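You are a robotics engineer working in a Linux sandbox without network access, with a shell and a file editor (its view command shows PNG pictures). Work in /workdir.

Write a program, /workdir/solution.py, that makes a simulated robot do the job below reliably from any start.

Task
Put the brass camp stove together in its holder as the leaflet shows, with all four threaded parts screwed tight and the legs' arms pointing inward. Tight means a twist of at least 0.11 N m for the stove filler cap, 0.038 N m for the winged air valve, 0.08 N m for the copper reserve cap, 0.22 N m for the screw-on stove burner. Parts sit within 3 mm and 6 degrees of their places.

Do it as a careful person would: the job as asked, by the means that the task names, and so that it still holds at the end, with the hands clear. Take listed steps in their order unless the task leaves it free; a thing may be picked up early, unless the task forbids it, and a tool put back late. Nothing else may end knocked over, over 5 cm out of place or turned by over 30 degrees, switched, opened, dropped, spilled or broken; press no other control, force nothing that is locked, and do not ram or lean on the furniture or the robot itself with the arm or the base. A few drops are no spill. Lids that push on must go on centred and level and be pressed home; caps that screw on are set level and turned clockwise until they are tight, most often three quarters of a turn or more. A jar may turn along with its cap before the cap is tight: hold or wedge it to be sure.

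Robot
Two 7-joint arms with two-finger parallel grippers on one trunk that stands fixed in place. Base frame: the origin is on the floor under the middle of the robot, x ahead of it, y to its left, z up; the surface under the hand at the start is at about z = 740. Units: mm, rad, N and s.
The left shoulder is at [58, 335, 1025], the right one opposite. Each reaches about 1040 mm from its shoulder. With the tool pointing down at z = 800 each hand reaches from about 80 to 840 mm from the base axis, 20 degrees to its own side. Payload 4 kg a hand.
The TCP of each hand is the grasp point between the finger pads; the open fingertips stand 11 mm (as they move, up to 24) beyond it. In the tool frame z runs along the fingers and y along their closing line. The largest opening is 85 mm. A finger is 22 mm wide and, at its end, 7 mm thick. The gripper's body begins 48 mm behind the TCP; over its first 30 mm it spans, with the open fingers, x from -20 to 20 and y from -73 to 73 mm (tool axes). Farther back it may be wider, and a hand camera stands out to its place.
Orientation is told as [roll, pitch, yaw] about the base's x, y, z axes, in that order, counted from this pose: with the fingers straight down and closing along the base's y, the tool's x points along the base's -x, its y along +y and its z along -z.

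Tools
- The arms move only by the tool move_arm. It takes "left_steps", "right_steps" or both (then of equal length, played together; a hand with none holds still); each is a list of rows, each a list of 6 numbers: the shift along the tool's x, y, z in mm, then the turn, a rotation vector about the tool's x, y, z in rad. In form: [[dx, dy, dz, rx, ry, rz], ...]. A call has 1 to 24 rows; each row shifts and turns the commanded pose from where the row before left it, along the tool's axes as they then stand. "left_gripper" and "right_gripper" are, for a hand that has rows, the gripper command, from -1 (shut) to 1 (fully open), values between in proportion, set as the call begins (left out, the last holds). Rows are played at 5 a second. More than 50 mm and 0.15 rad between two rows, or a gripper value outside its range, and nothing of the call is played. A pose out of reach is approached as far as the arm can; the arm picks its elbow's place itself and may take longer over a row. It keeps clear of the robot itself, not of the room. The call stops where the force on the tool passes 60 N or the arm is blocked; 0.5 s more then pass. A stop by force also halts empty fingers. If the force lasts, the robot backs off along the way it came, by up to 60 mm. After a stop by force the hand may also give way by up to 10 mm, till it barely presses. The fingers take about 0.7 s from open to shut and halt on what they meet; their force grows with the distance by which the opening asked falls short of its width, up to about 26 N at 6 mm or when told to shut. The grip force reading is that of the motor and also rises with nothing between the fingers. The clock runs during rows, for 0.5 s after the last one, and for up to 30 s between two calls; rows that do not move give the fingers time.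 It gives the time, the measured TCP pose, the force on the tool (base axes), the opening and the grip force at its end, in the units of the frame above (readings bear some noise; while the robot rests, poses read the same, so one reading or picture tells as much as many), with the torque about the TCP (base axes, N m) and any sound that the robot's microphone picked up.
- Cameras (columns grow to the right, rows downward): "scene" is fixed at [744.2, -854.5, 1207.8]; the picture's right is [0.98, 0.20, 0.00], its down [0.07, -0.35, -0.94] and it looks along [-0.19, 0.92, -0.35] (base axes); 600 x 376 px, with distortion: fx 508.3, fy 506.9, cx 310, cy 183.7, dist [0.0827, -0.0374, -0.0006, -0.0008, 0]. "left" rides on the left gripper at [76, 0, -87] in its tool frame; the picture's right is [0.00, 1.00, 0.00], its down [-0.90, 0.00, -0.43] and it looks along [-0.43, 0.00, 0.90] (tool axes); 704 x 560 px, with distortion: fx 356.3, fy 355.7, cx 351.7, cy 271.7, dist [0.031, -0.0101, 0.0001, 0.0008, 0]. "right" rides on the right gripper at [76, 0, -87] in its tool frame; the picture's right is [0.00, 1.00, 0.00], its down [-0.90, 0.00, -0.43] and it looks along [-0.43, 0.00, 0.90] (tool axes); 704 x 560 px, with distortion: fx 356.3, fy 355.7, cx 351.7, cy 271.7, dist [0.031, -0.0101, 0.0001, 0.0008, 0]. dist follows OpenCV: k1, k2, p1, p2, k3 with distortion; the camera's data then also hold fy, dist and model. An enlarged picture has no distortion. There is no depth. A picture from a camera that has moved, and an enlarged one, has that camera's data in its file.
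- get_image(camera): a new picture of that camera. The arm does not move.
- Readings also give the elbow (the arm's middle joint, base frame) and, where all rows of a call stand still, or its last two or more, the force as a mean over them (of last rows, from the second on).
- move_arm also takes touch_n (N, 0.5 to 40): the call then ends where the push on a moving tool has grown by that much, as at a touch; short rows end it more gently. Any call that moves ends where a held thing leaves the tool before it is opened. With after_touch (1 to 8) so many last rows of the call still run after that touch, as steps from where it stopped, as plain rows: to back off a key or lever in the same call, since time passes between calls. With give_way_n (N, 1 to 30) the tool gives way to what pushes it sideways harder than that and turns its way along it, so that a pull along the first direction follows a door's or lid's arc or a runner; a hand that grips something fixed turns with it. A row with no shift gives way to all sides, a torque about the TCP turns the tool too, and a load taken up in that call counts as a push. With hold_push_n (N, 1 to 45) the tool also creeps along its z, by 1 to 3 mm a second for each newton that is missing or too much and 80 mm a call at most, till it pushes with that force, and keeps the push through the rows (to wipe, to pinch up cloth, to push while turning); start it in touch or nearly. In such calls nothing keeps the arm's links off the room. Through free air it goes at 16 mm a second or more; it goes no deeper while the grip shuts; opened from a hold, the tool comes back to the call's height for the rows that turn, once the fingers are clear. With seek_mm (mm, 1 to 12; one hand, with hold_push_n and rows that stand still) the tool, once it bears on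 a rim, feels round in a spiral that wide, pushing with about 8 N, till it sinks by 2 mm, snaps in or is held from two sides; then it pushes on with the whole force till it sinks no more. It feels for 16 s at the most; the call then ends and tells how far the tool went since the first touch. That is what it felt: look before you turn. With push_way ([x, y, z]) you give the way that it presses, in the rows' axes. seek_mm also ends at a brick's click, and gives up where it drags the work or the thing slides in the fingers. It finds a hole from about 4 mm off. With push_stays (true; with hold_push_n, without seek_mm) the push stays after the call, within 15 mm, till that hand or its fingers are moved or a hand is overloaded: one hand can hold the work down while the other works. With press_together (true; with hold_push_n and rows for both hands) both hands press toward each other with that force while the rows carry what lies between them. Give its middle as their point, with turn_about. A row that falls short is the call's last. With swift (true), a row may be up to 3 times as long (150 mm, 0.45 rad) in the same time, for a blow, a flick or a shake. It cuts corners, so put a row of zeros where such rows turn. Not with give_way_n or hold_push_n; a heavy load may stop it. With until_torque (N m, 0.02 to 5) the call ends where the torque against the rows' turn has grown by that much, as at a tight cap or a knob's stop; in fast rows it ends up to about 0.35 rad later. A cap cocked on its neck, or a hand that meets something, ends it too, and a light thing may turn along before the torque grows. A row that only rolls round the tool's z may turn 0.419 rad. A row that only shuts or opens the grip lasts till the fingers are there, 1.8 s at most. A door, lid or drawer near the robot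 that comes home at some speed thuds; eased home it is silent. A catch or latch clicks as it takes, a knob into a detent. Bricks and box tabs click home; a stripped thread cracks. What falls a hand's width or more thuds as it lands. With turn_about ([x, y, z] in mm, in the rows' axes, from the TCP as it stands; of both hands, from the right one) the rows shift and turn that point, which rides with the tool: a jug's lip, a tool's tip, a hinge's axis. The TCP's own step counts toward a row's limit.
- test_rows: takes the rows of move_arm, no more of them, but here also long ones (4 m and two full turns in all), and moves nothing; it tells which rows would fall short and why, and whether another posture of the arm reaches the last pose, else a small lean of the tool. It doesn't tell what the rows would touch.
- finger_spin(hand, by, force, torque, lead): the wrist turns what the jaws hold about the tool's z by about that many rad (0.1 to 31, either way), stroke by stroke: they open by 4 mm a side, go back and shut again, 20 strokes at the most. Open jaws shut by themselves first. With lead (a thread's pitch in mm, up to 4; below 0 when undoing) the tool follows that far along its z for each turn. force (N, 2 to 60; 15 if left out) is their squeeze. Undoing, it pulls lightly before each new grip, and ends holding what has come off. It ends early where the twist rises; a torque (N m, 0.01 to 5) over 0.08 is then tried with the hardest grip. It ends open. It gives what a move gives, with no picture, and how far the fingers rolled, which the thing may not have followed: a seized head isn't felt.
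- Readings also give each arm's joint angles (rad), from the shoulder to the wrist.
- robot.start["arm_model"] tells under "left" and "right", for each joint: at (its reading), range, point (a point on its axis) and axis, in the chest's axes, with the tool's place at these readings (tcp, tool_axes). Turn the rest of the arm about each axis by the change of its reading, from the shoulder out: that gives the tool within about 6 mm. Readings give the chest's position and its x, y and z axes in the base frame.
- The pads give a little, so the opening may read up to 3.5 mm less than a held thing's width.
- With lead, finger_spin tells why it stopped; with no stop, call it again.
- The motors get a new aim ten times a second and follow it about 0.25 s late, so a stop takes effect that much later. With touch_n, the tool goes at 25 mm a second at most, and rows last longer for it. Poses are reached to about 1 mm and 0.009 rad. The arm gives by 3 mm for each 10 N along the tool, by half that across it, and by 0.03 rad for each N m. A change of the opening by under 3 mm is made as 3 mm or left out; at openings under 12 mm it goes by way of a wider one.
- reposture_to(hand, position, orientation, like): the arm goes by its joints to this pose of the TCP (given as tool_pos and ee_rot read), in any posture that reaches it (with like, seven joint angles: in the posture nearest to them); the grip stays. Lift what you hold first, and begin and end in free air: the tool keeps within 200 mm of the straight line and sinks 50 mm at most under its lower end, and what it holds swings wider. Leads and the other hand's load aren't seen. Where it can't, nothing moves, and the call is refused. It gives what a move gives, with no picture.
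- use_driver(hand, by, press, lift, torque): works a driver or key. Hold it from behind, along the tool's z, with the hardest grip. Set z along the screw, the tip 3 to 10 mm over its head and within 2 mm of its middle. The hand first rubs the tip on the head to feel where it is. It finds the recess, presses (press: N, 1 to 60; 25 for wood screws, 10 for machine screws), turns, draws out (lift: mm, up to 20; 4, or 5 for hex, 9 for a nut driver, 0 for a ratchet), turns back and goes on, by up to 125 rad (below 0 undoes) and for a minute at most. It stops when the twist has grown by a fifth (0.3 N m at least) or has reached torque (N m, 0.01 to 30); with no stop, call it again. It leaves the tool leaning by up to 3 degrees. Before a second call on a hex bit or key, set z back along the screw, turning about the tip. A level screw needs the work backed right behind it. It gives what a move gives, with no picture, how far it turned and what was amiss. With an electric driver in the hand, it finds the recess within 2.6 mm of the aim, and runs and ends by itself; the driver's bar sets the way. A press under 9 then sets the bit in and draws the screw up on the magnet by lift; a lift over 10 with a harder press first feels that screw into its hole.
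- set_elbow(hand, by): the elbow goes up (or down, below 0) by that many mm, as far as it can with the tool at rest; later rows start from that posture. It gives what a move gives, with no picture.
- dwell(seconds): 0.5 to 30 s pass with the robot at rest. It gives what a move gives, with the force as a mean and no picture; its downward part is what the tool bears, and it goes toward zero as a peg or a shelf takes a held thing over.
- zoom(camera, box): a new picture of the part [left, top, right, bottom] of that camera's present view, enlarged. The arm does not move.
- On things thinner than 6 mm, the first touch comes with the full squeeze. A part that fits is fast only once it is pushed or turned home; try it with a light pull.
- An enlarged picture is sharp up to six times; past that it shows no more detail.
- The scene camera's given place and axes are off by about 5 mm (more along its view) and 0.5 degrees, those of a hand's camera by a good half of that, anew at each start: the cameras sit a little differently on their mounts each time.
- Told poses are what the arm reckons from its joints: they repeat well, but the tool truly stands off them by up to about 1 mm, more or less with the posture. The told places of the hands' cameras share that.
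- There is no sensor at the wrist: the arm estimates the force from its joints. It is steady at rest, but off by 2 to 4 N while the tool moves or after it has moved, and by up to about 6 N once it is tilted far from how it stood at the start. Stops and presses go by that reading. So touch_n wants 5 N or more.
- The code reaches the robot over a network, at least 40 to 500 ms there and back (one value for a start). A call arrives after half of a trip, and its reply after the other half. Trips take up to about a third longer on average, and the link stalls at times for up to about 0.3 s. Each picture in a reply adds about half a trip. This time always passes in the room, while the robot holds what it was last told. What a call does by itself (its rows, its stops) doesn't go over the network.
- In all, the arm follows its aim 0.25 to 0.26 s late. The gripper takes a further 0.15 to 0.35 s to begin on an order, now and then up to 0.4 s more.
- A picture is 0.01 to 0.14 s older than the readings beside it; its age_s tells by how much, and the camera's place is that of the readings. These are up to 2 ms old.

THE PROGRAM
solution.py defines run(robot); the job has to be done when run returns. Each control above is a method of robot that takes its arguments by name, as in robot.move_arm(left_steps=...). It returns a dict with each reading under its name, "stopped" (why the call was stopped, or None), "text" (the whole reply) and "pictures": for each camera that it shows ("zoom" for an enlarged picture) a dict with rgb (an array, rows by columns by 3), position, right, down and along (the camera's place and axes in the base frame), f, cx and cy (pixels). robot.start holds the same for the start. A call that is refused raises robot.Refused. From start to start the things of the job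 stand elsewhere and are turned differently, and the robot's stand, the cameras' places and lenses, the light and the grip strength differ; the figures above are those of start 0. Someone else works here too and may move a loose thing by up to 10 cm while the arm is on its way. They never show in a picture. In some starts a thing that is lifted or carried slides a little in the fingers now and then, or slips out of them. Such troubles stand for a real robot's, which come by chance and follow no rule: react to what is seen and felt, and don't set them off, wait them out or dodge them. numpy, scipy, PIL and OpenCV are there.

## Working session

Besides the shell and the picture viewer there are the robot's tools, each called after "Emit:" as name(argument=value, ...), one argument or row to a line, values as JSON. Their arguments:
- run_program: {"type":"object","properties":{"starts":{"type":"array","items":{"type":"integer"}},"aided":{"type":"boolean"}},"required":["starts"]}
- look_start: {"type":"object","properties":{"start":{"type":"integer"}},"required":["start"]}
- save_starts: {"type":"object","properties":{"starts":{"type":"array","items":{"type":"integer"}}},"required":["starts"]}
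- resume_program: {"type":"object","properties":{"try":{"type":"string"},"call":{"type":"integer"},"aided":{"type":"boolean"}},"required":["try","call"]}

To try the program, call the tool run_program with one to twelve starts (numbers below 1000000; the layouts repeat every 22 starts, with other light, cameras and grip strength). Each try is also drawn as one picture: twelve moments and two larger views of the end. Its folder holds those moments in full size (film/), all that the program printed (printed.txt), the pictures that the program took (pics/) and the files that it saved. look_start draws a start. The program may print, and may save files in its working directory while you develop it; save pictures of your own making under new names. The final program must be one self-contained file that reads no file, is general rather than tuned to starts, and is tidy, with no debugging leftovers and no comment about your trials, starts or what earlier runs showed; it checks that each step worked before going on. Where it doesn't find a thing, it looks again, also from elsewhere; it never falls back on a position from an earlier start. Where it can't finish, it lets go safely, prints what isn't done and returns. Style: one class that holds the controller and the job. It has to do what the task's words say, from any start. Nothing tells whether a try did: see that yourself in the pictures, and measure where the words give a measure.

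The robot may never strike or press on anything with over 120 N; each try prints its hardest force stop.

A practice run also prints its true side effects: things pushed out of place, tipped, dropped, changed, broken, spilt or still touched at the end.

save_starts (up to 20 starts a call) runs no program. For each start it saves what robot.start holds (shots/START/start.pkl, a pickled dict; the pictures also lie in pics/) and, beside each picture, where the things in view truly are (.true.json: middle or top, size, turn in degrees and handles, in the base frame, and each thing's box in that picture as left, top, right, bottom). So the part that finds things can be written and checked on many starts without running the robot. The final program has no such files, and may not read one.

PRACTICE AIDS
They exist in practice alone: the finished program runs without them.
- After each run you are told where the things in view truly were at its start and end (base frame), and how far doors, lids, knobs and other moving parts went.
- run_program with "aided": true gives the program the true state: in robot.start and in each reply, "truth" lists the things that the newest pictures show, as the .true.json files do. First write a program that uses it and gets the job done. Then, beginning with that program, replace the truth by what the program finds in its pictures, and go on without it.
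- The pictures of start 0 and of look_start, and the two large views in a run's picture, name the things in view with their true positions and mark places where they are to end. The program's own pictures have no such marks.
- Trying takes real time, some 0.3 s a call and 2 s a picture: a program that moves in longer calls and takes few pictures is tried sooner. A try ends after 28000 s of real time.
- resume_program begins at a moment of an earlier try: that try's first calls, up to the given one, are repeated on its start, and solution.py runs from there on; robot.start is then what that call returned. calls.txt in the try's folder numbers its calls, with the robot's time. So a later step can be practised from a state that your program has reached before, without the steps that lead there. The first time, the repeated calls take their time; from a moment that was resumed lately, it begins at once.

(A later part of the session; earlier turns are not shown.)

View /tmp/a.png

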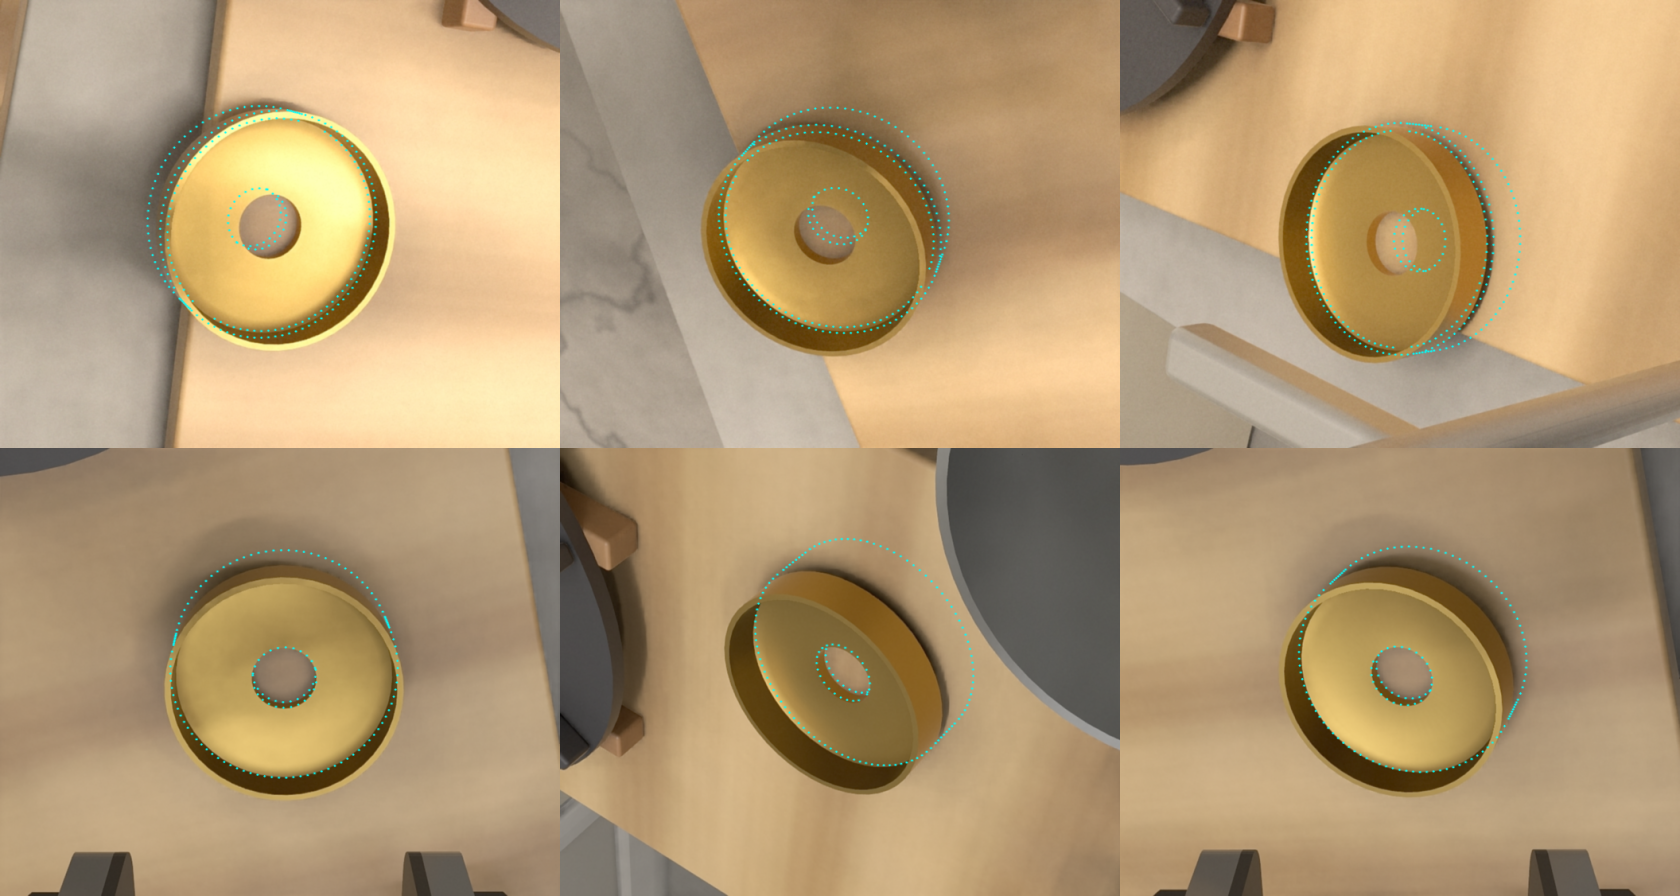

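```bash
cd /workdir; wc -l src/*; cat src/00_head.py src/10_geometry.py src/20_things.py
```

```text
   11 src/00_head.py
  209 src/10_geometry.py
  105 src/20_things.py
  192 src/30_arm.py
  183 src/35_grasp.py
  441 src/40_vision.py
  595 src/50_job.py
 1736 total
"""Puts the brass camp stove together in the order of its leaflet."""

import itertools
from types import SimpleNamespace as Record

import cv2
import numpy as np
from scipy import optimize, spatial
from scipy.spatial.transform import Rotation

X, Y, Z = np.eye(3)


# ---------------------------------------------------------------- poses (4 x 4 matrices, mm)

def unit(v):
    v = np.asarray(v, float)
    return v / np.maximum(np.linalg.norm(v, axis=-1, keepdims=True), 1e-9)


def frame(at=(0, 0, 0), axes=None):
    pose = np.eye(4)
    pose[:3, 3] = at
    if axes is not None:
        pose[:3, :3] = axes
    return pose


def turned(axis, degrees):
    return frame(axes=Rotation.from_rotvec(np.multiply(axis, np.radians(degrees))).as_matrix())


def shifted(pose, by):
    return frame(by) @ pose


def apply(pose, points):
    return np.asarray(points, float) @ pose[:3, :3].T + pose[:3, 3]


def lattice(xs, ys, zs=(0,)):
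    return np.array(list(itertools.product(xs, ys, zs)), float)


def spread(reach, step):
    return np.arange(-round(reach / step), round(reach / step) + 1) * step


def circle(count):
    """So many level directions, evenly spaced."""
    at = np.linspace(0, 2 * np.pi, count, endpoint=False)
    return np.c_[np.cos(at), np.sin(at), 0 * at]


def angle(a, b):
    return float(np.degrees(np.arccos(np.clip(unit(a) @ unit(b), -1, 1))))


def heading(v):
    return float(np.degrees(np.arctan2(v[1], v[0])))


def turn_between(a, b):
    """Rotation vector, in the axes of pose a, that turns it into pose b."""
    return Rotation.from_matrix(a[:3, :3].T @ b[:3, :3]).as_rotvec()


def gap_between(a, b):
    return float(np.linalg.norm(a[:3, 3] - b[:3, 3]))


def between(a, b, count):
    """Evenly spaced poses that lead from a to b in so many steps."""
    poses = np.tile(np.eye(4), (count + 1, 1, 1))
    poses[:, :3, 3] = np.linspace(a[:3, 3], b[:3, 3], count + 1)
    poses[:, :3, :3] = a[:3, :3] @ Rotation.from_rotvec(np.linspace(0, turn_between(a, b), count + 1)).as_matrix()
    return poses


# ---------------------------------------------------------------- shapes made of tubes and prisms

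def tube(radius, z0, z1, bore=0.0, at=(0, 0), soft=(0, 0), pose=np.eye(4)):
    """Round solid along z; soft holds the fillets of its lower and upper rim."""
    return Record(pose=pose @ frame((*at, 0)), radius=radius, bore=bore, z=(z0, z1), soft=soft, corners=None)


def prism(corners, z0, z1, soft=0.0, pose=np.eye(4)):
    """Convex polygon, its corners anticlockwise, drawn out along z."""
    corners = np.array(corners, float)
    middle = corners.mean(0)
    corners = corners - middle
    run = np.roll(corners, -1, 0) - corners
    walls = unit(np.c_[run[:, 1], -run[:, 0]])
    return Record(pose=pose @ frame((*middle, 0)), radius=np.linalg.norm(corners, axis=1).max(), bore=0.0,
                  z=(z0, z1), soft=(soft, soft), corners=corners, walls=walls, reach=(walls * corners).sum(1))


def box(x, y, z, soft=0.0, pose=np.eye(4)):
    (x0, x1), (y0, y1) = sorted(x), sorted(y)
    return prism([(x0, y0), (x1, y0), (x1, y1), (x0, y1)], *z, soft, pose)


def hexagon(flats, z0, z1, first=0.0):
    at = np.radians(first + 60 * np.arange(6))
    return prism(np.c_[np.cos(at), np.sin(at)] * flats / np.sqrt(3), z0, z1)


def placed(solids, pose):
    return [Record(**{**vars(s), "pose": pose @ s.pose}) for s in solids]


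def distance(solids, points):
    """Distance from each point to the nearest solid, below zero inside one."""
    least = np.full(points.shape[:-1], 1e3)
    for s in solids:
        p = (points - s.pose[:3, 3]) @ s.pose[:3, :3]
        if s.corners is None:
            r = np.hypot(p[..., 0], p[..., 1])
            side = np.maximum(r - s.radius, s.bore - r) if s.bore else r - s.radius
        else:
            side = (p[..., :2] @ s.walls.T - s.reach).max(-1)
        end = np.maximum(s.z[0] - p[..., 2], p[..., 2] - s.z[1])
        least = np.minimum(least, np.where((side > 0) & (end > 0), np.hypot(side, end), np.maximum(side, end)))
    return least


def ray_span(s, p, d, radius):
    """Where the rays p + t d enter and leave the endless column over a solid's outline."""
    if s.corners is None:
        a = (d[:, :2] ** 2).sum(1) + 1e-12
        b = (p[:, :2] * d[:, :2]).sum(1) / a
        root = b * b - ((p[:, :2] ** 2).sum(1) - radius ** 2) / a
        half = np.sqrt(np.maximum(root, 0))
        return np.where(root > 0, -b - half, 1e9), np.where(root > 0, -b + half, 1e9)
    rate = d[:, :2] @ s.walls.T + 1e-12
    t = (s.reach - p[:, :2] @ s.walls.T) / rate
    return np.where(rate < 0, t, -1e9).max(1), np.where(rate > 0, t, 1e9).min(1)


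def hidden(solids, points, eye):
    """Tells for each point whether a solid lies between it and the eye."""
    out = np.zeros(len(points), bool)
    length = np.linalg.norm(eye - points, axis=1)
    rays = (eye - points) / length[:, None]
    for s in solids:
        p, d = (points - s.pose[:3, 3]) @ s.pose[:3, :3], rays @ s.pose[:3, :3]
        t0, t1 = ((z - p[:, 2]) / (d[:, 2] + 1e-12) for z in s.z)
        enter, leave = ray_span(s, p, d, s.radius)
        enter = np.maximum(np.maximum(enter, np.minimum(t0, t1)), 0)
        leave = np.minimum(np.minimum(leave, np.maximum(t0, t1)), length)
        hit = leave > enter
        if s.bore:
            into, out_of = ray_span(s, p, d, s.bore)
            hit &= (enter < into) | (leave > out_of)
        out |= hit
    return out


def solid_edges(s, spacing, most):
    """Rows of point, normals of the two faces and fillet along the edges of one solid."""
    rows = []
    ends = list(zip(s.z, (-Z, Z), s.soft))
    if s.corners is None:
        for radius, way in ((s.radius, 1), (s.bore, -1)):
            if radius:
                for out in circle(max(10, int(2 * np.pi * radius / spacing))):
                    rows += [(*(out * radius + z * Z), *(out * way), *up, soft * (way > 0)) for z, up, soft in ends]
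    else:
        def along(a, b):
            count = int(np.clip(np.linalg.norm(np.subtract(b, a)) / spacing, 2, most))
            return np.linspace(a, b, 2 * count + 1)[1::2]
        for i, (corner, wall) in enumerate(zip(s.corners, s.walls)):
            rows += [(*corner, z[0], *wall, 0, *s.walls[i - 1], 0, s.soft[0]) for z in along(s.z[:1], s.z[1:])]
            for p in along(corner, s.corners[(i + 1) % len(s.corners)]):
                rows += [(*p, z, *wall, 0, *up, soft) for z, up, soft in ends]
    rows = np.array(rows)
    axes = s.pose[:3, :3].T
    return np.c_[apply(s.pose, rows[:, :3]), rows[:, 3:6] @ axes, rows[:, 6:9] @ axes, rows[:, 9]]


def shape(solids, spacing=2.0, plain=(), most=99):
    """A thing's solids with the edges that a camera can see; plain solids give no edges.

    Points lie on the edges at this spacing, but no more than most on a straight one.
    """
    every = [*solids, *plain]
    edges = np.vstack([solid_edges(s, spacing, most) for s in solids])
    p, a, b = edges[:, :3], edges[:, 3:6], edges[:, 6:9]
    free = np.minimum(distance(every, p + .3 * a - .1 * b), distance(every, p + .3 * b - .1 * a)) > 0
    flanks = [(*apply(s.pose, z * Z), *s.pose[:3, 2], s.radius) for s in solids if s.corners is None
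              for z in np.arange(s.z[0] + s.soft[0] + .6, s.z[1] - s.soft[1] - .3,
                                 max(spacing * .7, (s.z[1] - s.z[0]) / most / 3))]
    filling = np.random.default_rng(0).uniform(p.min(0), p.max(0), (9000, 3))
    return Record(solids=every, edges=edges[free], flanks=np.reshape(flanks, (-1, 7)), points=p, middle=p.mean(0),
                  core=filling[distance(every, filling) < 0][:40])


def outline(thing, pose, eye):
    """Points on the edges that show from the eye, and the direction across each edge."""
    eye = (eye - pose[:3, 3]) @ pose[:3, :3]
    p, a, b, soft = np.split(thing.edges, [3, 6, 9], axis=1)
    sight = unit(eye - p)
    front_a, front_b = (a * sight).sum(1), (b * sight).sum(1)
    across = unit(np.cross(np.cross(a, b), sight))
    across *= np.sign((across * (a + b)).sum(1, keepdims=True) + 1e-9)
    border = front_a * front_b < 0
    keep = border | ((np.minimum(front_a, front_b) > .08) & (soft[:, 0] < .6))
    clear = p + .25 * (a + b)
    p = np.where(border[:, None], p + soft * (across - a - b), p)
    found = [(p[keep], across[keep], clear[keep])]
    centre, axis, radius = np.split(thing.flanks, [3, 6], axis=1)
    away = eye - centre - ((eye - centre) * axis).sum(1, keepdims=True) * axis
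    share = radius / np.maximum(np.linalg.norm(away, axis=1, keepdims=True), 1e-6)
    keep = (share[:, 0] < .8) & (np.abs((unit(eye - centre) * axis).sum(1)) < .985)
    for side in (1, -1):
        out = unit(away) * share + side * np.cross(axis, unit(away)) * np.sqrt(np.maximum(1 - share ** 2, 0))
        found.append(((centre + radius * out)[keep], out[keep], (centre + (radius + .25) * out)[keep]))
    p, across, clear = (np.vstack(column) for column in zip(*found))
    seen = ~hidden(thing.solids, clear, eye)
    return apply(pose, p[seen]), across[seen] @ pose[:3, :3].T


# ---------------------------------------------------------------- the stove kit

TABLE = 740.0
BODY_FOOT = TABLE + 9
SOCKETS = [turned(Z, at) @ frame((71, 0, 0)) for at in (90, 210, 330)]
FILLER_NECK, RESERVE_STUD = (0, -45), (-39, 22.5)
PUMP = turned(Z, 30) @ frame((0, 0, 45)) @ turned(Y, 90)
ANY_ROLL = range(0, 360, 15)

BODY = shape(
    [tube(64.1, 10, 66, soft=(2, 8)), hexagon(16.5, 66, 78.2, 30), tube(5.9, 78.2, 94, soft=(0, 1.2)),
     tube(8.4, 66, 76.9, at=FILLER_NECK, soft=(0, 1.2)), tube(5.9, 66, 77.3, at=RESERVE_STUD, soft=(0, 1.2))]
    + [box(x, y, (0, 58.3), pose=socket) for socket in SOCKETS for x, y in (
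        ((-6.5, 6.5), (3.85, 6.5)), ((-6.5, 6.5), (-6.5, -3.85)),
        ((3.85, 6.5), (-3.85, 3.85)), ((-6.5, -3.85), (-3.85, 3.85)))],
    plain=[tube(9, 62, 93, pose=PUMP)] + [box((-6, 15), (-15, 15), (0, 11), pose=socket) for socket in SOCKETS])
HOLDER = shape(
    [box(x, y, (-9, 10.5)) for x, y in (((-85.5, 96.6), (-78.7, -68.4)), ((-85.5, 96.6), (81.9, 92.2)),
                                        ((-85.5, -75.2), (-68.4, 81.9)), ((86.3, 96.6), (-68.4, 81.9)))],
    6, plain=[box((-76, 87), (-69, 82), (-9, 0))])
BODY_IN_HOLDER = Record(**{**vars(shape(BODY.solids[:17] + HOLDER.solids[:4], 4)), "core": BODY.core})
RACK = shape([box((-80, 80), (-165, 165), (0, 12))], 5)
RACK_FITTINGS = shape([box((x - 16, x + 16), (-131, -99), (12, 32)) for x in (-50, 0, 50)], 3,
                      plain=[box((x - 4, x + 4), (30, 150), (12, 22)) for x in (-30, 30)])
LEG_BLOCKS = [frame((x, -115, 12)) @ turned(Z, 90) for x in (-50, 0, 50)]
BOARD = shape([box((-75, 75), (-135, 135), (0, 12))], 4)
BOARD_FITTINGS = shape([tube(5.7, 12, 23, at=(-33, 85))], 1.5)
LEAFLET_FACE = frame((0, -96, 0)) @ turned(X, -27)
LEAFLET = shape([box((-210, 210), (0, 1), (0, 299), pose=LEAFLET_FACE)], 12,
                plain=[prism([(-93, 0), (96, 0), (41, 262)], -208, 208, pose=frame(axes=np.c_[Y, Z, X]))])


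def hold(width, band, at=(0, 0), rolls=(0,), cover=5):
    """A place for the pads: they close on a line along the part's axis, over the heights in band."""
    return Record(width=width, band=band, cover=cover, tilts=range(-120, 121, 5), grips=None,
                  frames=[frame((*at, sum(band) / 2)) @ turned(Z, roll) for roll in rolls])


def end_hold(height):
    """The pads on the two ends of a round part that lies on its side."""
    return Record(width=height, band=(-3, 3), cover=4, tilts=[0], grips=None,
                  frames=[frame((0, 0, height / 2)) @ turned(X, side) for side in (90, -90)])


def cap(radius, height, bore, bevel, extra=()):
    return shape([tube(radius, 0, height - .9, bore, soft=(.5, .8)), tube(radius - bevel, height - 3, height), *extra],
                 1.2)


def kind(name, thing, colour, holds, seats, mouth, rests, rolls=ANY_ROLL, looks=(0,), drop=0.0, thread=None,
         stands=True, spare=None):
    """One sort of part.

    seats: where it ends, in the body's frame; mouth: the height at which it first meets its seat;
    rests: the (tilt, roll) in which it can lie on a flat top; rolls: turns about its axis that leave it
    the same for the job; looks: turns about its axis that look different; drop: how far it may slide
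    home by itself; thread: its pitch, how far it runs down after it is set on and the twist that is tight;
    stands: whether it can be stood on the table; spare: holds that only serve to lay it elsewhere.
    """
    thing.middle = np.array([0, 0, thing.points[:, 2].max() / 2])
    return Record(name=name, shape=thing, colour=colour, holds=holds, seats=seats, mouth=mouth, rests=rests,
                  rolls=list(rolls), looks=looks, drop=drop, thread=thread, stands=stands,
                  spare=[end_hold(2 * thing.middle[2])] if spare is None else spare,
                  size=np.linalg.norm(thing.points - thing.middle, axis=1).max())


def thread(pitch, run, tight):
    return Record(pitch=pitch, run=run, tight=tight)


CAP_RESTS = [(0, 0), (90, 0), (180, 0)]
FILLER = kind("filler cap", cap(12.6, 14, 8.8, .95, [tube(2.95, 14, 21.8, soft=(0, .8))]), "brass",
              [hold(25.4, (1, 13))], [frame((*FILLER_NECK, 68))], 77, [(0, 0), (90, 0), (141, 0)],
              thread=thread(1.2, 3.6, .11))
RESERVE = kind("reserve cap", cap(11.3, 18, 6.8, .95), "copper",
               [hold(22.6, (1, 16.5))], [frame((*RESERVE_STUD, 66.2))], 77.3, CAP_RESTS,
               thread=thread(1.0, 3.4, .08))
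VALVE = kind("air valve", shape([tube(6.4, 0, 9.8, 3), box((-12.3, 12.3), (-2.1, 2.1), (8.8, 20.5), 1.7)], .9), "brass",
             [hold(24.6, (11, 20), rolls=(90,), cover=4)], [frame((*FILLER_NECK, 82.2))], 89.8, [(114, 90), (0, 0)],
             rolls=(0, 180), looks=(0, 45, 90, 135), thread=thread(1.0, 3.2, .038),
             spare=[hold(12.8, (0, 8.5), rolls=(90,), cover=4)])
CUP = kind("spirit cup", shape([tube(24, 0, 3.3, 6.7, soft=(2.4, 0)), tube(24, 3.3, 12.4, 22.5)], 1.6), "brass",
           [hold(48, (2.5, 12))], [frame((0, 0, 78.2))], 94, CAP_RESTS, drop=6)
BURNER = kind("burner", shape([hexagon(17.7, 0, 14.2), tube(18.9, 30.6, 35, soft=(1, 0)), tube(18.9, 35, 46, 16.3),
                               tube(6, 35, 54, soft=(0, 1.6))], 1.5, plain=[tube(7, 14.2, 30.6)]), "brass",
              [hold(37.8, (31.5, 46), cover=7)], [frame((0, 0, 81))], 94, [(71, 0), (0, 0), (149, 0)],
              looks=(0, 30), thread=thread(1.2, 7.5, .22))
INNER = kind("inner flame cap", cap(10.2, 17.8, 6.6, .85), "steel",
             [hold(20, (0, 16.5), cover=4)], [frame((0, 0, 120.8))], 136, CAP_RESTS, drop=6)
OUTER = kind("outer flame cap", cap(14.75, 23.6, 11.4, .75), "black",
             [hold(30, (0, 22.5))], [frame((0, 0, 120.8))], 139, CAP_RESTS, drop=4)
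WINDSHIELD = kind("windshield", shape([tube(29, 0, 70, 27.5)], 2.5), "steel",
                  [hold(58, (30, 70), cover=10)], [frame((0, 0, 66.2))], 145, [(0, 0), (15, 0), (90, 0)])
LEG = kind("leg", shape([box((-3.45, 3.45), (-3.45, 3.45), (0, 30), .5), tube(3.25, 30, 133, soft=(0, 1)),
                         tube(1.6, 133, 137), box((0, 31.7), (-2.5, 2.5), (119, 125.1), .5)], .9, most=10), "steel",
           [hold(6.5, (100, 134), rolls=(0, 180), cover=15), hold(6.5, (70, 105), rolls=(90, 270), cover=18)],
           [socket @ frame((0, 0, 34.3)) @ turned(Z, 180) for socket in SOCKETS], 58.3, [(0, 0), (90, 90), (90, -90)],
           rolls=(0,), looks=range(0, 360, 30), stands=False, spare=[])
RING = kind("pot ring", shape([tube(63.3, 0, 4, 37)] + [box((38.5, 62.1), (-2.5, 2.5), (4, 12.7), .5, turned(Z, at))
                                                        for at in range(0, 360, 60)], 3), "black",
            [hold(28, (0, 4), at=(0, 49.3), rolls=(0, 180), cover=3.5)], [frame((0, 0, 159.4))], 171.5, [(0, 0)],
            rolls=range(0, 360, 60), looks=(0, 15, 30, 45), stands=False, spare=[])
ORDER = [FILLER, RESERVE, VALVE, CUP, BURNER, INNER, OUTER, WINDSHIELD, LEG, LEG, LEG, RING]
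```

```bash
cd /workdir; cat src/30_arm.py
```

```text
# ---------------------------------------------------------------- the arms and hands

SIDES = {"left": 1, "right": -1}
CAMERAS = (*SIDES, "scene")
UPPER_ARM, FOREARM, WRIST_TO_TCP = 420.8, 314.3, 309.5
POINTING_DOWN = frame(axes=np.diag([-1.0, 1, -1]))
CAMERA = frame((76, 0, -87), np.array([[0, -.9026, -.4305], [1, 0, 0], [0, -.4305, .9026]]))
FULL_OPENING = 85.3
ELBOW_SWING = .3
PAD_LENGTH = 37.5


def shoulder(hand):
    return np.array([60, 330 * SIDES[hand], 1024.7])


def attitude(yaw, pitch=0.0, at=(0, 0, 0)):
    return frame(at) @ turned(Z, yaw) @ turned(Y, pitch) @ POINTING_DOWN


def fingertip(opening):
    """How far the fingertips stand beyond the TCP; the fingers swing on links."""
    return -32.6 + np.sqrt(57.15 ** 2 - (opening / 2 - 5.1) ** 2)


def zyz(axes):
    return (np.arctan2(axes[..., 1, 2], axes[..., 0, 2]), np.arccos(np.clip(axes[..., 2, 2], -1, 1)),
            np.arctan2(axes[..., 2, 1], -axes[..., 2, 0]))


def posture(hand, poses, swing=ELBOW_SWING):
    """The arm for a stack of tool poses, with its elbow up and swung outward."""
    side, root = SIDES[hand], shoulder(hand)
    wrist = poses[:, :3, 3] - WRIST_TO_TCP * poses[:, :3, 2]
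    span = np.linalg.norm(wrist - root, axis=1, keepdims=True)
    out = unit(wrist - root)
    up = unit(Z - out * out[:, 2:])
    up = up * np.cos(swing) + np.cross(up, out) * side * np.sin(swing)
    bend = np.clip((UPPER_ARM ** 2 + span ** 2 - FOREARM ** 2) / (2 * UPPER_ARM * span), -1, 1)
    upper = bend * out + np.sqrt(1 - bend ** 2) * up
    elbow = root + UPPER_ARM * upper
    lower, hinge = unit(wrist - elbow), np.cross(up, out)
    forearm = np.stack([np.cross(hinge, lower), hinge, lower], -1)
    a1, a2, a3 = zyz(np.stack([np.cross(hinge, upper), hinge, upper], -1))
    a4 = np.arccos(np.clip((upper * lower).sum(1), -1, 1))
    a5, a6, a7 = zyz(forearm.transpose(0, 2, 1) @ poses[:, :3, :3] * [-1, -1, 1])
    span = span[:, 0]
    slack = np.min([(731 - span) / 100, (span - 270) / 100, 2.9 - abs(a5), a6 - .2, 1.97 - a6, 2.92 - abs(a7),
                    (wrist[:, 0] - 150) / 100, (wrist[:, 1] * side + 220) / 100], axis=0)
    return Record(joints=np.c_[-side * a1, a2, side * a3, a4, side * a5, a6, side * a7], slack=slack,
                  span_room=(731 - span) / 100, wrist=wrist, elbow=elbow, forearm=forearm, wrist_angles=np.c_[a5, a6, a7])


def sweep(hand, start, goal, by_joints):
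    """Tool poses from start to goal; by_joints, the wrist turns the way its joints' ranges allow."""
    ends = posture(hand, np.array([start, goal]))
    turn = np.linalg.norm(np.diff(ends.wrist_angles, axis=0) if by_joints else turn_between(start, goal))
    poses = between(start, goal, int(max(gap_between(start, goal) / 22, turn / .065)) + 1)
    if by_joints:
        wrists = np.zeros_like(poses)
        wrists[:, :3, 3] = np.linspace(*ends.wrist, len(poses))
        bends = Rotation.from_euler("ZYZ", np.linspace(*ends.wrist_angles, len(poses))).as_matrix()
        poses[:, :3, :3] = posture(hand, wrists).forearm @ bends * [-1, -1, 1]
    return poses


def hand_solids(opening):
    """What of the hand can hide things from a camera, in the tool frame."""
    half, tip = opening / 2, fingertip(opening)
    solids = [box((-16, 16), (-40, 40), (-100, -51)), tube(45, -330, -100)]
    for side in (1, -1):
        links = [(half + 1, tip - 37), (6, -81), (62, -90), (half + 33, tip - 46), (half + 14, tip - 37)]
        solids += [box((-11.4, 11.4), (side * (half + .3), side * (half + 7.5)), (tip - PAD_LENGTH, tip + .6)),
                   box((-8, 8), (side * (half + 6), side * (half + 14)), (tip - PAD_LENGTH, tip - 5)),
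                   prism(links, -20, 20, pose=frame(axes=np.c_[side * Y, Z, side * X]))]
    return solids


def hand_balls(opening):
    """Rows of centre and radius that fill the hand and wrist, in the tool frame."""
    half, tip = opening / 2, fingertip(opening)

    def grid(xs, ys, zs, radius):
        return [(x, y, z, radius) for x in xs for y in ys for z in zs]

    balls = grid([0], [0], range(-135, -330, -30), 50) + grid([0], (-20, 0, 20), (-75, -100), 25)
    balls += grid((55, 82), [0], [-102], 25) + grid([-42], (-10, 10), (-92, -110), 22)
    balls += grid([60], (-34, -12, 12, 34), [-153], 27)
    for side in (1, -1):
        balls += grid(np.linspace(-11, 11, 5), side * (half + np.array([0, 7])), tip - np.array([0, 4, 9, 15]), 0)
        balls += grid((-7.5, 0, 7.5), [side * (half + 3.5)], tip - np.arange(19, 38, 5), 3.5)
        balls += grid((-4, 4), [side * (half + 9.5)], tip - np.arange(10, 38, 6), 4)
        for a, b in (((half + 9, tip - 45), (13, -81)), ((half + 25, tip - 50), (60, -82))):
            balls += [(x, side * y, z, 10) for x in (-11, 0, 11) for y, z in np.linspace(a, b, 5)]
    return np.array(balls)


def clearance(hand, poses, balls, solids, limit=25.0):
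    """For each tool pose, the least room between the arm with its balls and the table or the solids."""
    arm = posture(hand, poses)
    forearm = arm.wrist[:, None] + np.linspace(.12, 1, 8)[:, None] * (arm.elbow - arm.wrist)[:, None]
    centres = np.concatenate([balls[:, :3] @ poses[:, :3, :3].transpose(0, 2, 1) + poses[:, None, :3, 3], forearm], 1)
    radii = np.r_[balls[:, 3], np.linspace(60, 95, 8)]
    room = np.minimum(centres[..., 2] - radii - TABLE, limit)
    low, high = centres.min(0) - radii[:, None] - limit, centres.max(0) + radii[:, None] + limit
    for s in solids:
        middle = apply(s.pose, Z * sum(s.z) / 2)
        extent = np.abs(s.pose[:3, 2]) * (s.z[1] - s.z[0]) / 2 + s.radius * np.linalg.norm(s.pose[:3, :2], axis=1)
        near = ((low < middle + extent) & (high > middle - extent)).all(1)
        if near.any():
            room[:, near] = np.minimum(room[:, near], distance([s], centres[:, near]) - radii[near])
    return room.min(1)


def load_balls(kind, in_hand):
    points = kind.shape.points[::max(1, len(kind.shape.points) // 120)]
    return np.c_[apply(in_hand, points), np.zeros(len(points))]


def parking(hand):
    return attitude(60 * SIDES[hand], 0, (320, 440 * SIDES[hand], 1100))


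def raised(hand, pose, height):
    """The pose lifted to this height and drawn back as far as the arm's reach demands."""
    pose = shifted(pose, Z * max(0, height - pose[2, 3]))
    out = pose[:3, 3] - WRIST_TO_TCP * pose[:3, 2] - shoulder(hand)
    over = np.linalg.norm(out[:2]) - np.sqrt(max(722 ** 2 - out[2] ** 2, 1))
    return shifted(pose, -unit(out * [1, 1, 0]) * max(over, 0))


def route(hand, start, goal, balls, solids):
    """Poses from start to goal that keep the arm in reach and clear of the solids, or None."""
    ends = np.array([start, goal])
    room = min(14, clearance(hand, ends, balls, solids).min() - .5)
    slack = min(0, posture(hand, ends).slack.min() - .05)
    if clearance(hand, ends[1:], balls, solids)[0] < 0:
        return None
    ways = [[start, goal]] + [[start, raised(hand, start, height), raised(hand, goal, height), goal]
                              for height in (860, 920, 990, 1070)]
    ways += [[*way[:2], attitude(yaw, 0, (470, 150 * SIDES[hand], 1070)), *way[2:]]
             for way in ways[2::2] for yaw in (0, 90, 180, 270)]
    for way, by_joints in itertools.product(ways, (False, True)):
        legs = [sweep(hand, a, b, by_joints and np.linalg.norm(turn_between(a, b)) > .3)
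                for a, b in zip(way, way[1:]) if not np.allclose(a, b)] or [ends]
        poses = np.concatenate(legs)
        arm = posture(hand, poses)
        if arm.slack.min() > slack and np.abs(np.diff(arm.wrist_angles, axis=0)).max() < .25 \
                and clearance(hand, poses, balls, solids).min() > room:
            return [pose for leg in legs for pose in (*leg[2:-1:2], leg[-1])]
    return None


def effort(hand, poses, start):
    """About how many seconds it takes to get to each pose."""
    turns = Rotation.from_matrix(start[:3, :3].T @ poses[:, :3, :3]).magnitude()
    winding = np.abs(posture(hand, poses).wrist_angles - posture(hand, start[None]).wrist_angles).max(1)
    return np.max([np.linalg.norm(poses[:, :3, 3] - start[:3, 3], axis=1) / 150, turns / .5, winding / .5], axis=0)


def standpoints(hand, point, backs, balls, solids, lowest):
    """Free tool poses that point at the point from these distances."""
    leans = [np.eye(4)] + [turned(Z, at) @ turned(Y, tilt) @ turned(Z, -at)
                           for tilt in (20, 40) for at in range(0, 360, 45)]
    poses = np.array([frame(point) @ lean @ attitude(yaw) @ frame((0, 0, -back))
                      for lean in leans for yaw in range(0, 360, 30) for back in backs])
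    poses = poses[(posture(hand, poses).slack > .15) & (poses[:, 2, 3] > lowest)]
    return poses[clearance(hand, poses, balls, solids) > 20] if len(poses) else poses


def pick_standpoints(hand, poses, start, points, solids, count, twist=0.0, axis=Z):
    """Some poses near each other that show the points from different sides, none of them square to the axis.

    With twist, the poses are also differently turned.
    """
    if not len(poses):
        return []
    eyes = (poses @ CAMERA)[:, :3, 3]
    sights = unit(eyes - points.mean(0))
    rays = np.repeat(eyes, len(points), 0)
    covered = hidden(solids, np.tile(points, (len(eyes), 1)), rays).reshape(len(eyes), -1).mean(1)
    cost = 30 * covered + 25 * np.maximum(.72 - sights[:, 2], 0) + np.linalg.norm(eyes - points.mean(0), axis=1) / 60
    cost += 25 * np.maximum(.5 - abs(sights @ axis), 0)
    sights = np.c_[sights, twist * poses[:, :3, 0]]
    apart, chosen = np.full(len(poses), .85 + twist), []
    for _ in range(count):
        best = np.argmin(cost + effort(hand, poses, chosen[-1] if chosen else start) - 16 * apart)
        chosen.append(poses[best])
        apart = np.minimum(apart, np.linalg.norm(sights - sights[best], axis=1))
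    return chosen
```

```bash
cd /workdir; cat src/35_grasp.py
```

```text
# ---------------------------------------------------------------- choosing grasps

BACK = frame((0, 0, -45))


def grips(kind, hold):
    """Tool poses in a part's frame that put the pads on this hold, their tilts and how poorly they hold."""
    tip, tools, tilts, costs = fingertip(hold.width), [], [], []
    offsets = lattice(spread(12, 3), [0], np.arange(-8.0, 32) - tip)
    line = np.outer(np.arange(*hold.band, .5) + .25 - np.mean(hold.band), Z)
    pads = lattice(spread(11, 2.2), np.array([-1, 1]) * (hold.width / 2 + 1.5), tip - np.arange(0, PAD_LENGTH, 2.5))
    room = np.vstack([pads, lattice(spread(18, 3), spread(30, 5), [-44])])
    for tilt in hold.tilts:
        lean = turned(Y, tilt) @ POINTING_DOWN
        x, _, z = (line @ lean[:3, :3] - offsets[:, None]).T
        inside = np.min([11 - abs(x), tip - z, z - tip + PAD_LENGTH], axis=0)
        cover, firm = (np.clip(inside / margin, 0, 1).sum(0) / 2 for margin in (1.5, 4))
        good = np.flatnonzero(cover >= hold.cover)
        good = good[distance(kind.shape.solids, apply(hold.frames[0] @ lean, room + offsets[good, None])).min(1) > .9]
        poor = 6 * hold.cover / firm[good] + abs(offsets[good, 0]) / 5 + (offsets[good, 2] + tip + 8) / 12
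        for at in hold.frames:
            tools += [at @ lean @ frame(offset) for offset in offsets[good]]
            tilts += [abs(tilt)] * len(good)
            costs += list(poor)
    return np.array(tools), np.array(tilts), np.array(costs)


def open_balls(width, gap):
    """The room that the fingers need to close on this width, from a gap at each side."""
    balls = hand_balls(width + 2 * gap)
    balls[:, 2] += fingertip(width) - fingertip(width + 2 * gap)
    balls[balls[:, 3] >= 10, 3] += 3
    return balls


def lean_costs(poses, tools, width, most):
    """For each grip on each pose of a part, the cost of the hand's lean; infinite if it meets the table."""
    up = poses[:, 2] @ tools
    lean = np.degrees(np.arccos(np.clip(-up[..., 2], -1, 1)))
    lowest = up[..., 3] + up[..., 2] * fingertip(width) - 11 * abs(up[..., 0]) - width / 2 * abs(up[..., 1])
    return np.where((lean < most) & (lowest > TABLE + .7), (lean / 28) ** 3 + 30 * abs(up[..., 1]), np.inf)


def standing_costs(hand, tools, rise, balls, solids, start):
    """What speaks against each tool pose, which is reached from behind and from above; infinite if it fails."""
    costs = np.full(len(tools), np.inf)
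    slack = np.min([posture(hand, poses).slack for poses in (tools, tools @ BACK, shifted(tools, Z * rise))], axis=0)
    index = np.flatnonzero(slack > .02)
    for poses, least in ((tools, .7), (tools @ BACK, 5), (shifted(tools, Z * rise), 2), (shifted(tools, Z * 4), 1.2)):
        if not len(index):
            return costs
        room = clearance(hand, poses[index], balls, solids, 5)
        index, room = index[room >= least], room[room >= least]
    if len(index):
        costs[index] = 14 / room + .4 / (slack[index] + .05) + effort(hand, tools[index], start) / 3
    return costs


def choose_grasp(hand, kind, pose, goal, solids, start, limit):
    """The best way for a hand to take a part to one of the goal's poses, if one costs less than the limit."""
    best = None
    if len(kind.rolls) > 6:
        pose = pose @ turned(Z, heading(-pose[2]))
    picks = np.array([pose @ turned(Z, roll) for roll in kind.rolls])
    for hold, (gap, penalty) in itertools.product(goal.holds, ((6, 0), (3, 4))):
        tools, tilts, costs = hold.grips = hold.grips or grips(kind, hold)
        costs = costs + penalty + goal.per_tilt * tilts
        balls = open_balls(hold.width, gap)
        take = lean_costs(picks, tools, hold.width, 62)
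        leave = lean_costs(goal.poses, tools, hold.width, goal.lean) + goal.costs
        bound = costs + take.min(1) + leave.min(1) + 9.5
        order = np.argsort(bound)
        for rows in np.array_split(order, np.cumsum(np.minimum(np.arange(1, len(order) / 8), 16)).astype(int)):
            if not len(rows) or bound[rows[0]] >= limit:
                break
            for table, other, poses, rise in ((take, leave, picks, 30), (leave, take, goal.poses, goal.rise)):
                table[rows] += np.where(table[rows] + (costs[rows] + other[rows].min(1))[:, None] < limit - 3, 0, np.inf)
                row, column = np.nonzero(np.isfinite(table[rows]))
                if len(row):
                    table[rows[row], column] += standing_costs(hand, poses[column] @ tools[rows[row]], rise, balls,
                                                               solids, start)
            for row in rows:
                if costs[row] + take[row].min() + leave[row].min() < limit:
                    limit = costs[row] + take[row].min() + leave[row].min()
                    best = Record(cost=limit, hand=hand, width=hold.width, gap=gap, goal=goal,
                                  tool=picks[take[row].argmin()] @ tools[row],
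                                  end=goal.poses[leave[row].argmin()] @ tools[row],
                                  place=goal.poses[leave[row].argmin()])
    return best


def seat_goal(kind, seat):
    """The poses in which a part may be let go on its seat."""
    lifts = [kind.thread.run] if kind.thread else np.unique(np.linspace(0, kind.drop, 4))
    rolls = ANY_ROLL if kind.thread else kind.rolls
    return Record(poses=np.array([seat @ frame((0, 0, lift)) @ turned(Z, roll) for lift in lifts for roll in rolls]),
                  costs=np.repeat(lifts, len(rolls)) / 2, rise=kind.mouth - kind.seats[0][2, 3] + 10 - lifts[0],
                  holds=kind.holds, lean=95, per_tilt=1.0, final=True)


def resting(kind, spot, way, rest):
    """The pose of a part that rests on a spot and points this way."""
    turn = turned(Z, way) @ turned(Y, rest[0]) @ turned(Z, rest[1]) @ frame(-kind.shape.middle)
    return shifted(turn, spot - Z * apply(turn, kind.shape.points)[:, 2].min())


def stand_goal(kind, spots, cost):
    """The poses in which a part may be stood up on the way, for a better grasp."""
    ways = range(0, 360, 20)
    return Record(poses=np.array([resting(kind, spot, way, (0, 0)) for spot in spots for way in ways]),
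                  costs=cost + np.repeat(np.arange(len(spots)), len(ways)) / 2, rise=25,
                  holds=kind.holds, lean=62, per_tilt=0.0, final=False)


def lay_goal(kind, place):
    """The poses in which a part may be laid down on the way, from where it can be stood up."""
    return Record(poses=np.array([place @ turned(Z, roll) for roll in kind.rolls]), costs=0, rise=25,
                  holds=kind.holds + kind.spare, lean=62, per_tilt=0.0, final=False)


def free_spots(kind, body, marks, solids, count=5):
    """Flat places among the marks on the table that have room round them and are well in reach."""
    spots = ground(solids, body[:3, 3] + lattice(spread(360, 12), spread(360, 12)))
    spots = spots[(beyond(marks, spots) < -12) & (distance(solids, spots + Z * 10) > 8)]
    rim = circle(15)
    edge = ground(solids, (spots[:, None] + (kind.size + 3) * rim).reshape(-1, 3))[:, 2].reshape(len(spots), -1)
    spots = spots[(edge == spots[:, 2:]).all(1)]
    room = np.array([(distance(solids, spots[:, None] + (kind.size + out) * rim + Z * (10 + out / 3)) > 7).mean(1)
                     for out in (-kind.size / 2, 4, 16, 30, 50, 80, 120)])
    above = np.array([attitude(0, 0, spot + Z * 70) for spot in spots])
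    reach = np.max([np.minimum(posture(hand, above).slack, .6) for hand in SIDES], axis=0)
    scores = 2 * room.sum(0) + 6 * reach - np.linalg.norm(spots - body[:3, 3], axis=1) / 200
    return spots[peaks(scores * (room[:2].min(0) == 1) * (reach > .1), spots, 60, count)]


def plan_move(kind, pose, seat, spots, solids, starts, detour):
    """The next move of a part: onto its seat, else stood up on a spot, else laid down there.

    starts holds each hand's tool pose and the cost of using that hand; detour is the cost of a further move.
    """
    def best_of(origin, goals):
        best = None
        for (goal, limit), (hand, (start, extra)) in itertools.product(goals, starts.items()):
            found = choose_grasp(hand, kind, origin, goal, solids, start, min(limit, best.cost if best else limit) - extra)
            if found:
                best, found.cost = found, found.cost + extra
        return best

    final, standing = seat_goal(kind, seat), kind.stands and len(spots) > 0
    goals = [(final, 34), *([(stand_goal(kind, spots, detour), 200)] if standing else []), (final, 200)]
    best = best_of(pose, goals)
    lying_rest = min(kind.rests, key=lambda rest: abs(rest[0] - 90))
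    for spot, way in itertools.product(spots[:3] if standing else [], (180, 130, 230)):
        limit = (best.cost if best else 250) - detour - 20
        if limit < 45:
            break
        place = resting(kind, spot, way, lying_rest)
        onward = best_of(place, [(goal, min(most, limit)) for goal, most in goals[1:]])
        laying = onward and best_of(pose, [(lay_goal(kind, place), limit + 20 - onward.cost)])
        if laying:
            return laying
    return best


def twisting_centre(hand, kind, pose, run, solids):
    """The lowest place of the upright tool on a screwed part at which it can turn all round down the run."""
    hold = kind.holds[0]
    for depth in np.arange(hold.band[0], hold.band[1] - hold.cover):
        centre = pose[:3, 3] + Z * (depth + fingertip(hold.width))
        tools = np.array([attitude(yaw, 0, centre - Z * run) for yaw in ANY_ROLL])
        if clearance(hand, tools, open_balls(hold.width, 5), solids).min() > 2:
            return centre
    raise RuntimeError(f"no room to turn the {kind.name}")


def grounded(kind, pose, solids):
    """The pose of a part, set exactly on the top that it seems to rest on."""
    points = apply(pose, kind.shape.points)
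    above = (points - ground(solids, points))[:, 2]
    above = above[above > -4].min(initial=9)
    return shifted(pose, -Z * above * (abs(above) < 2.5))
```

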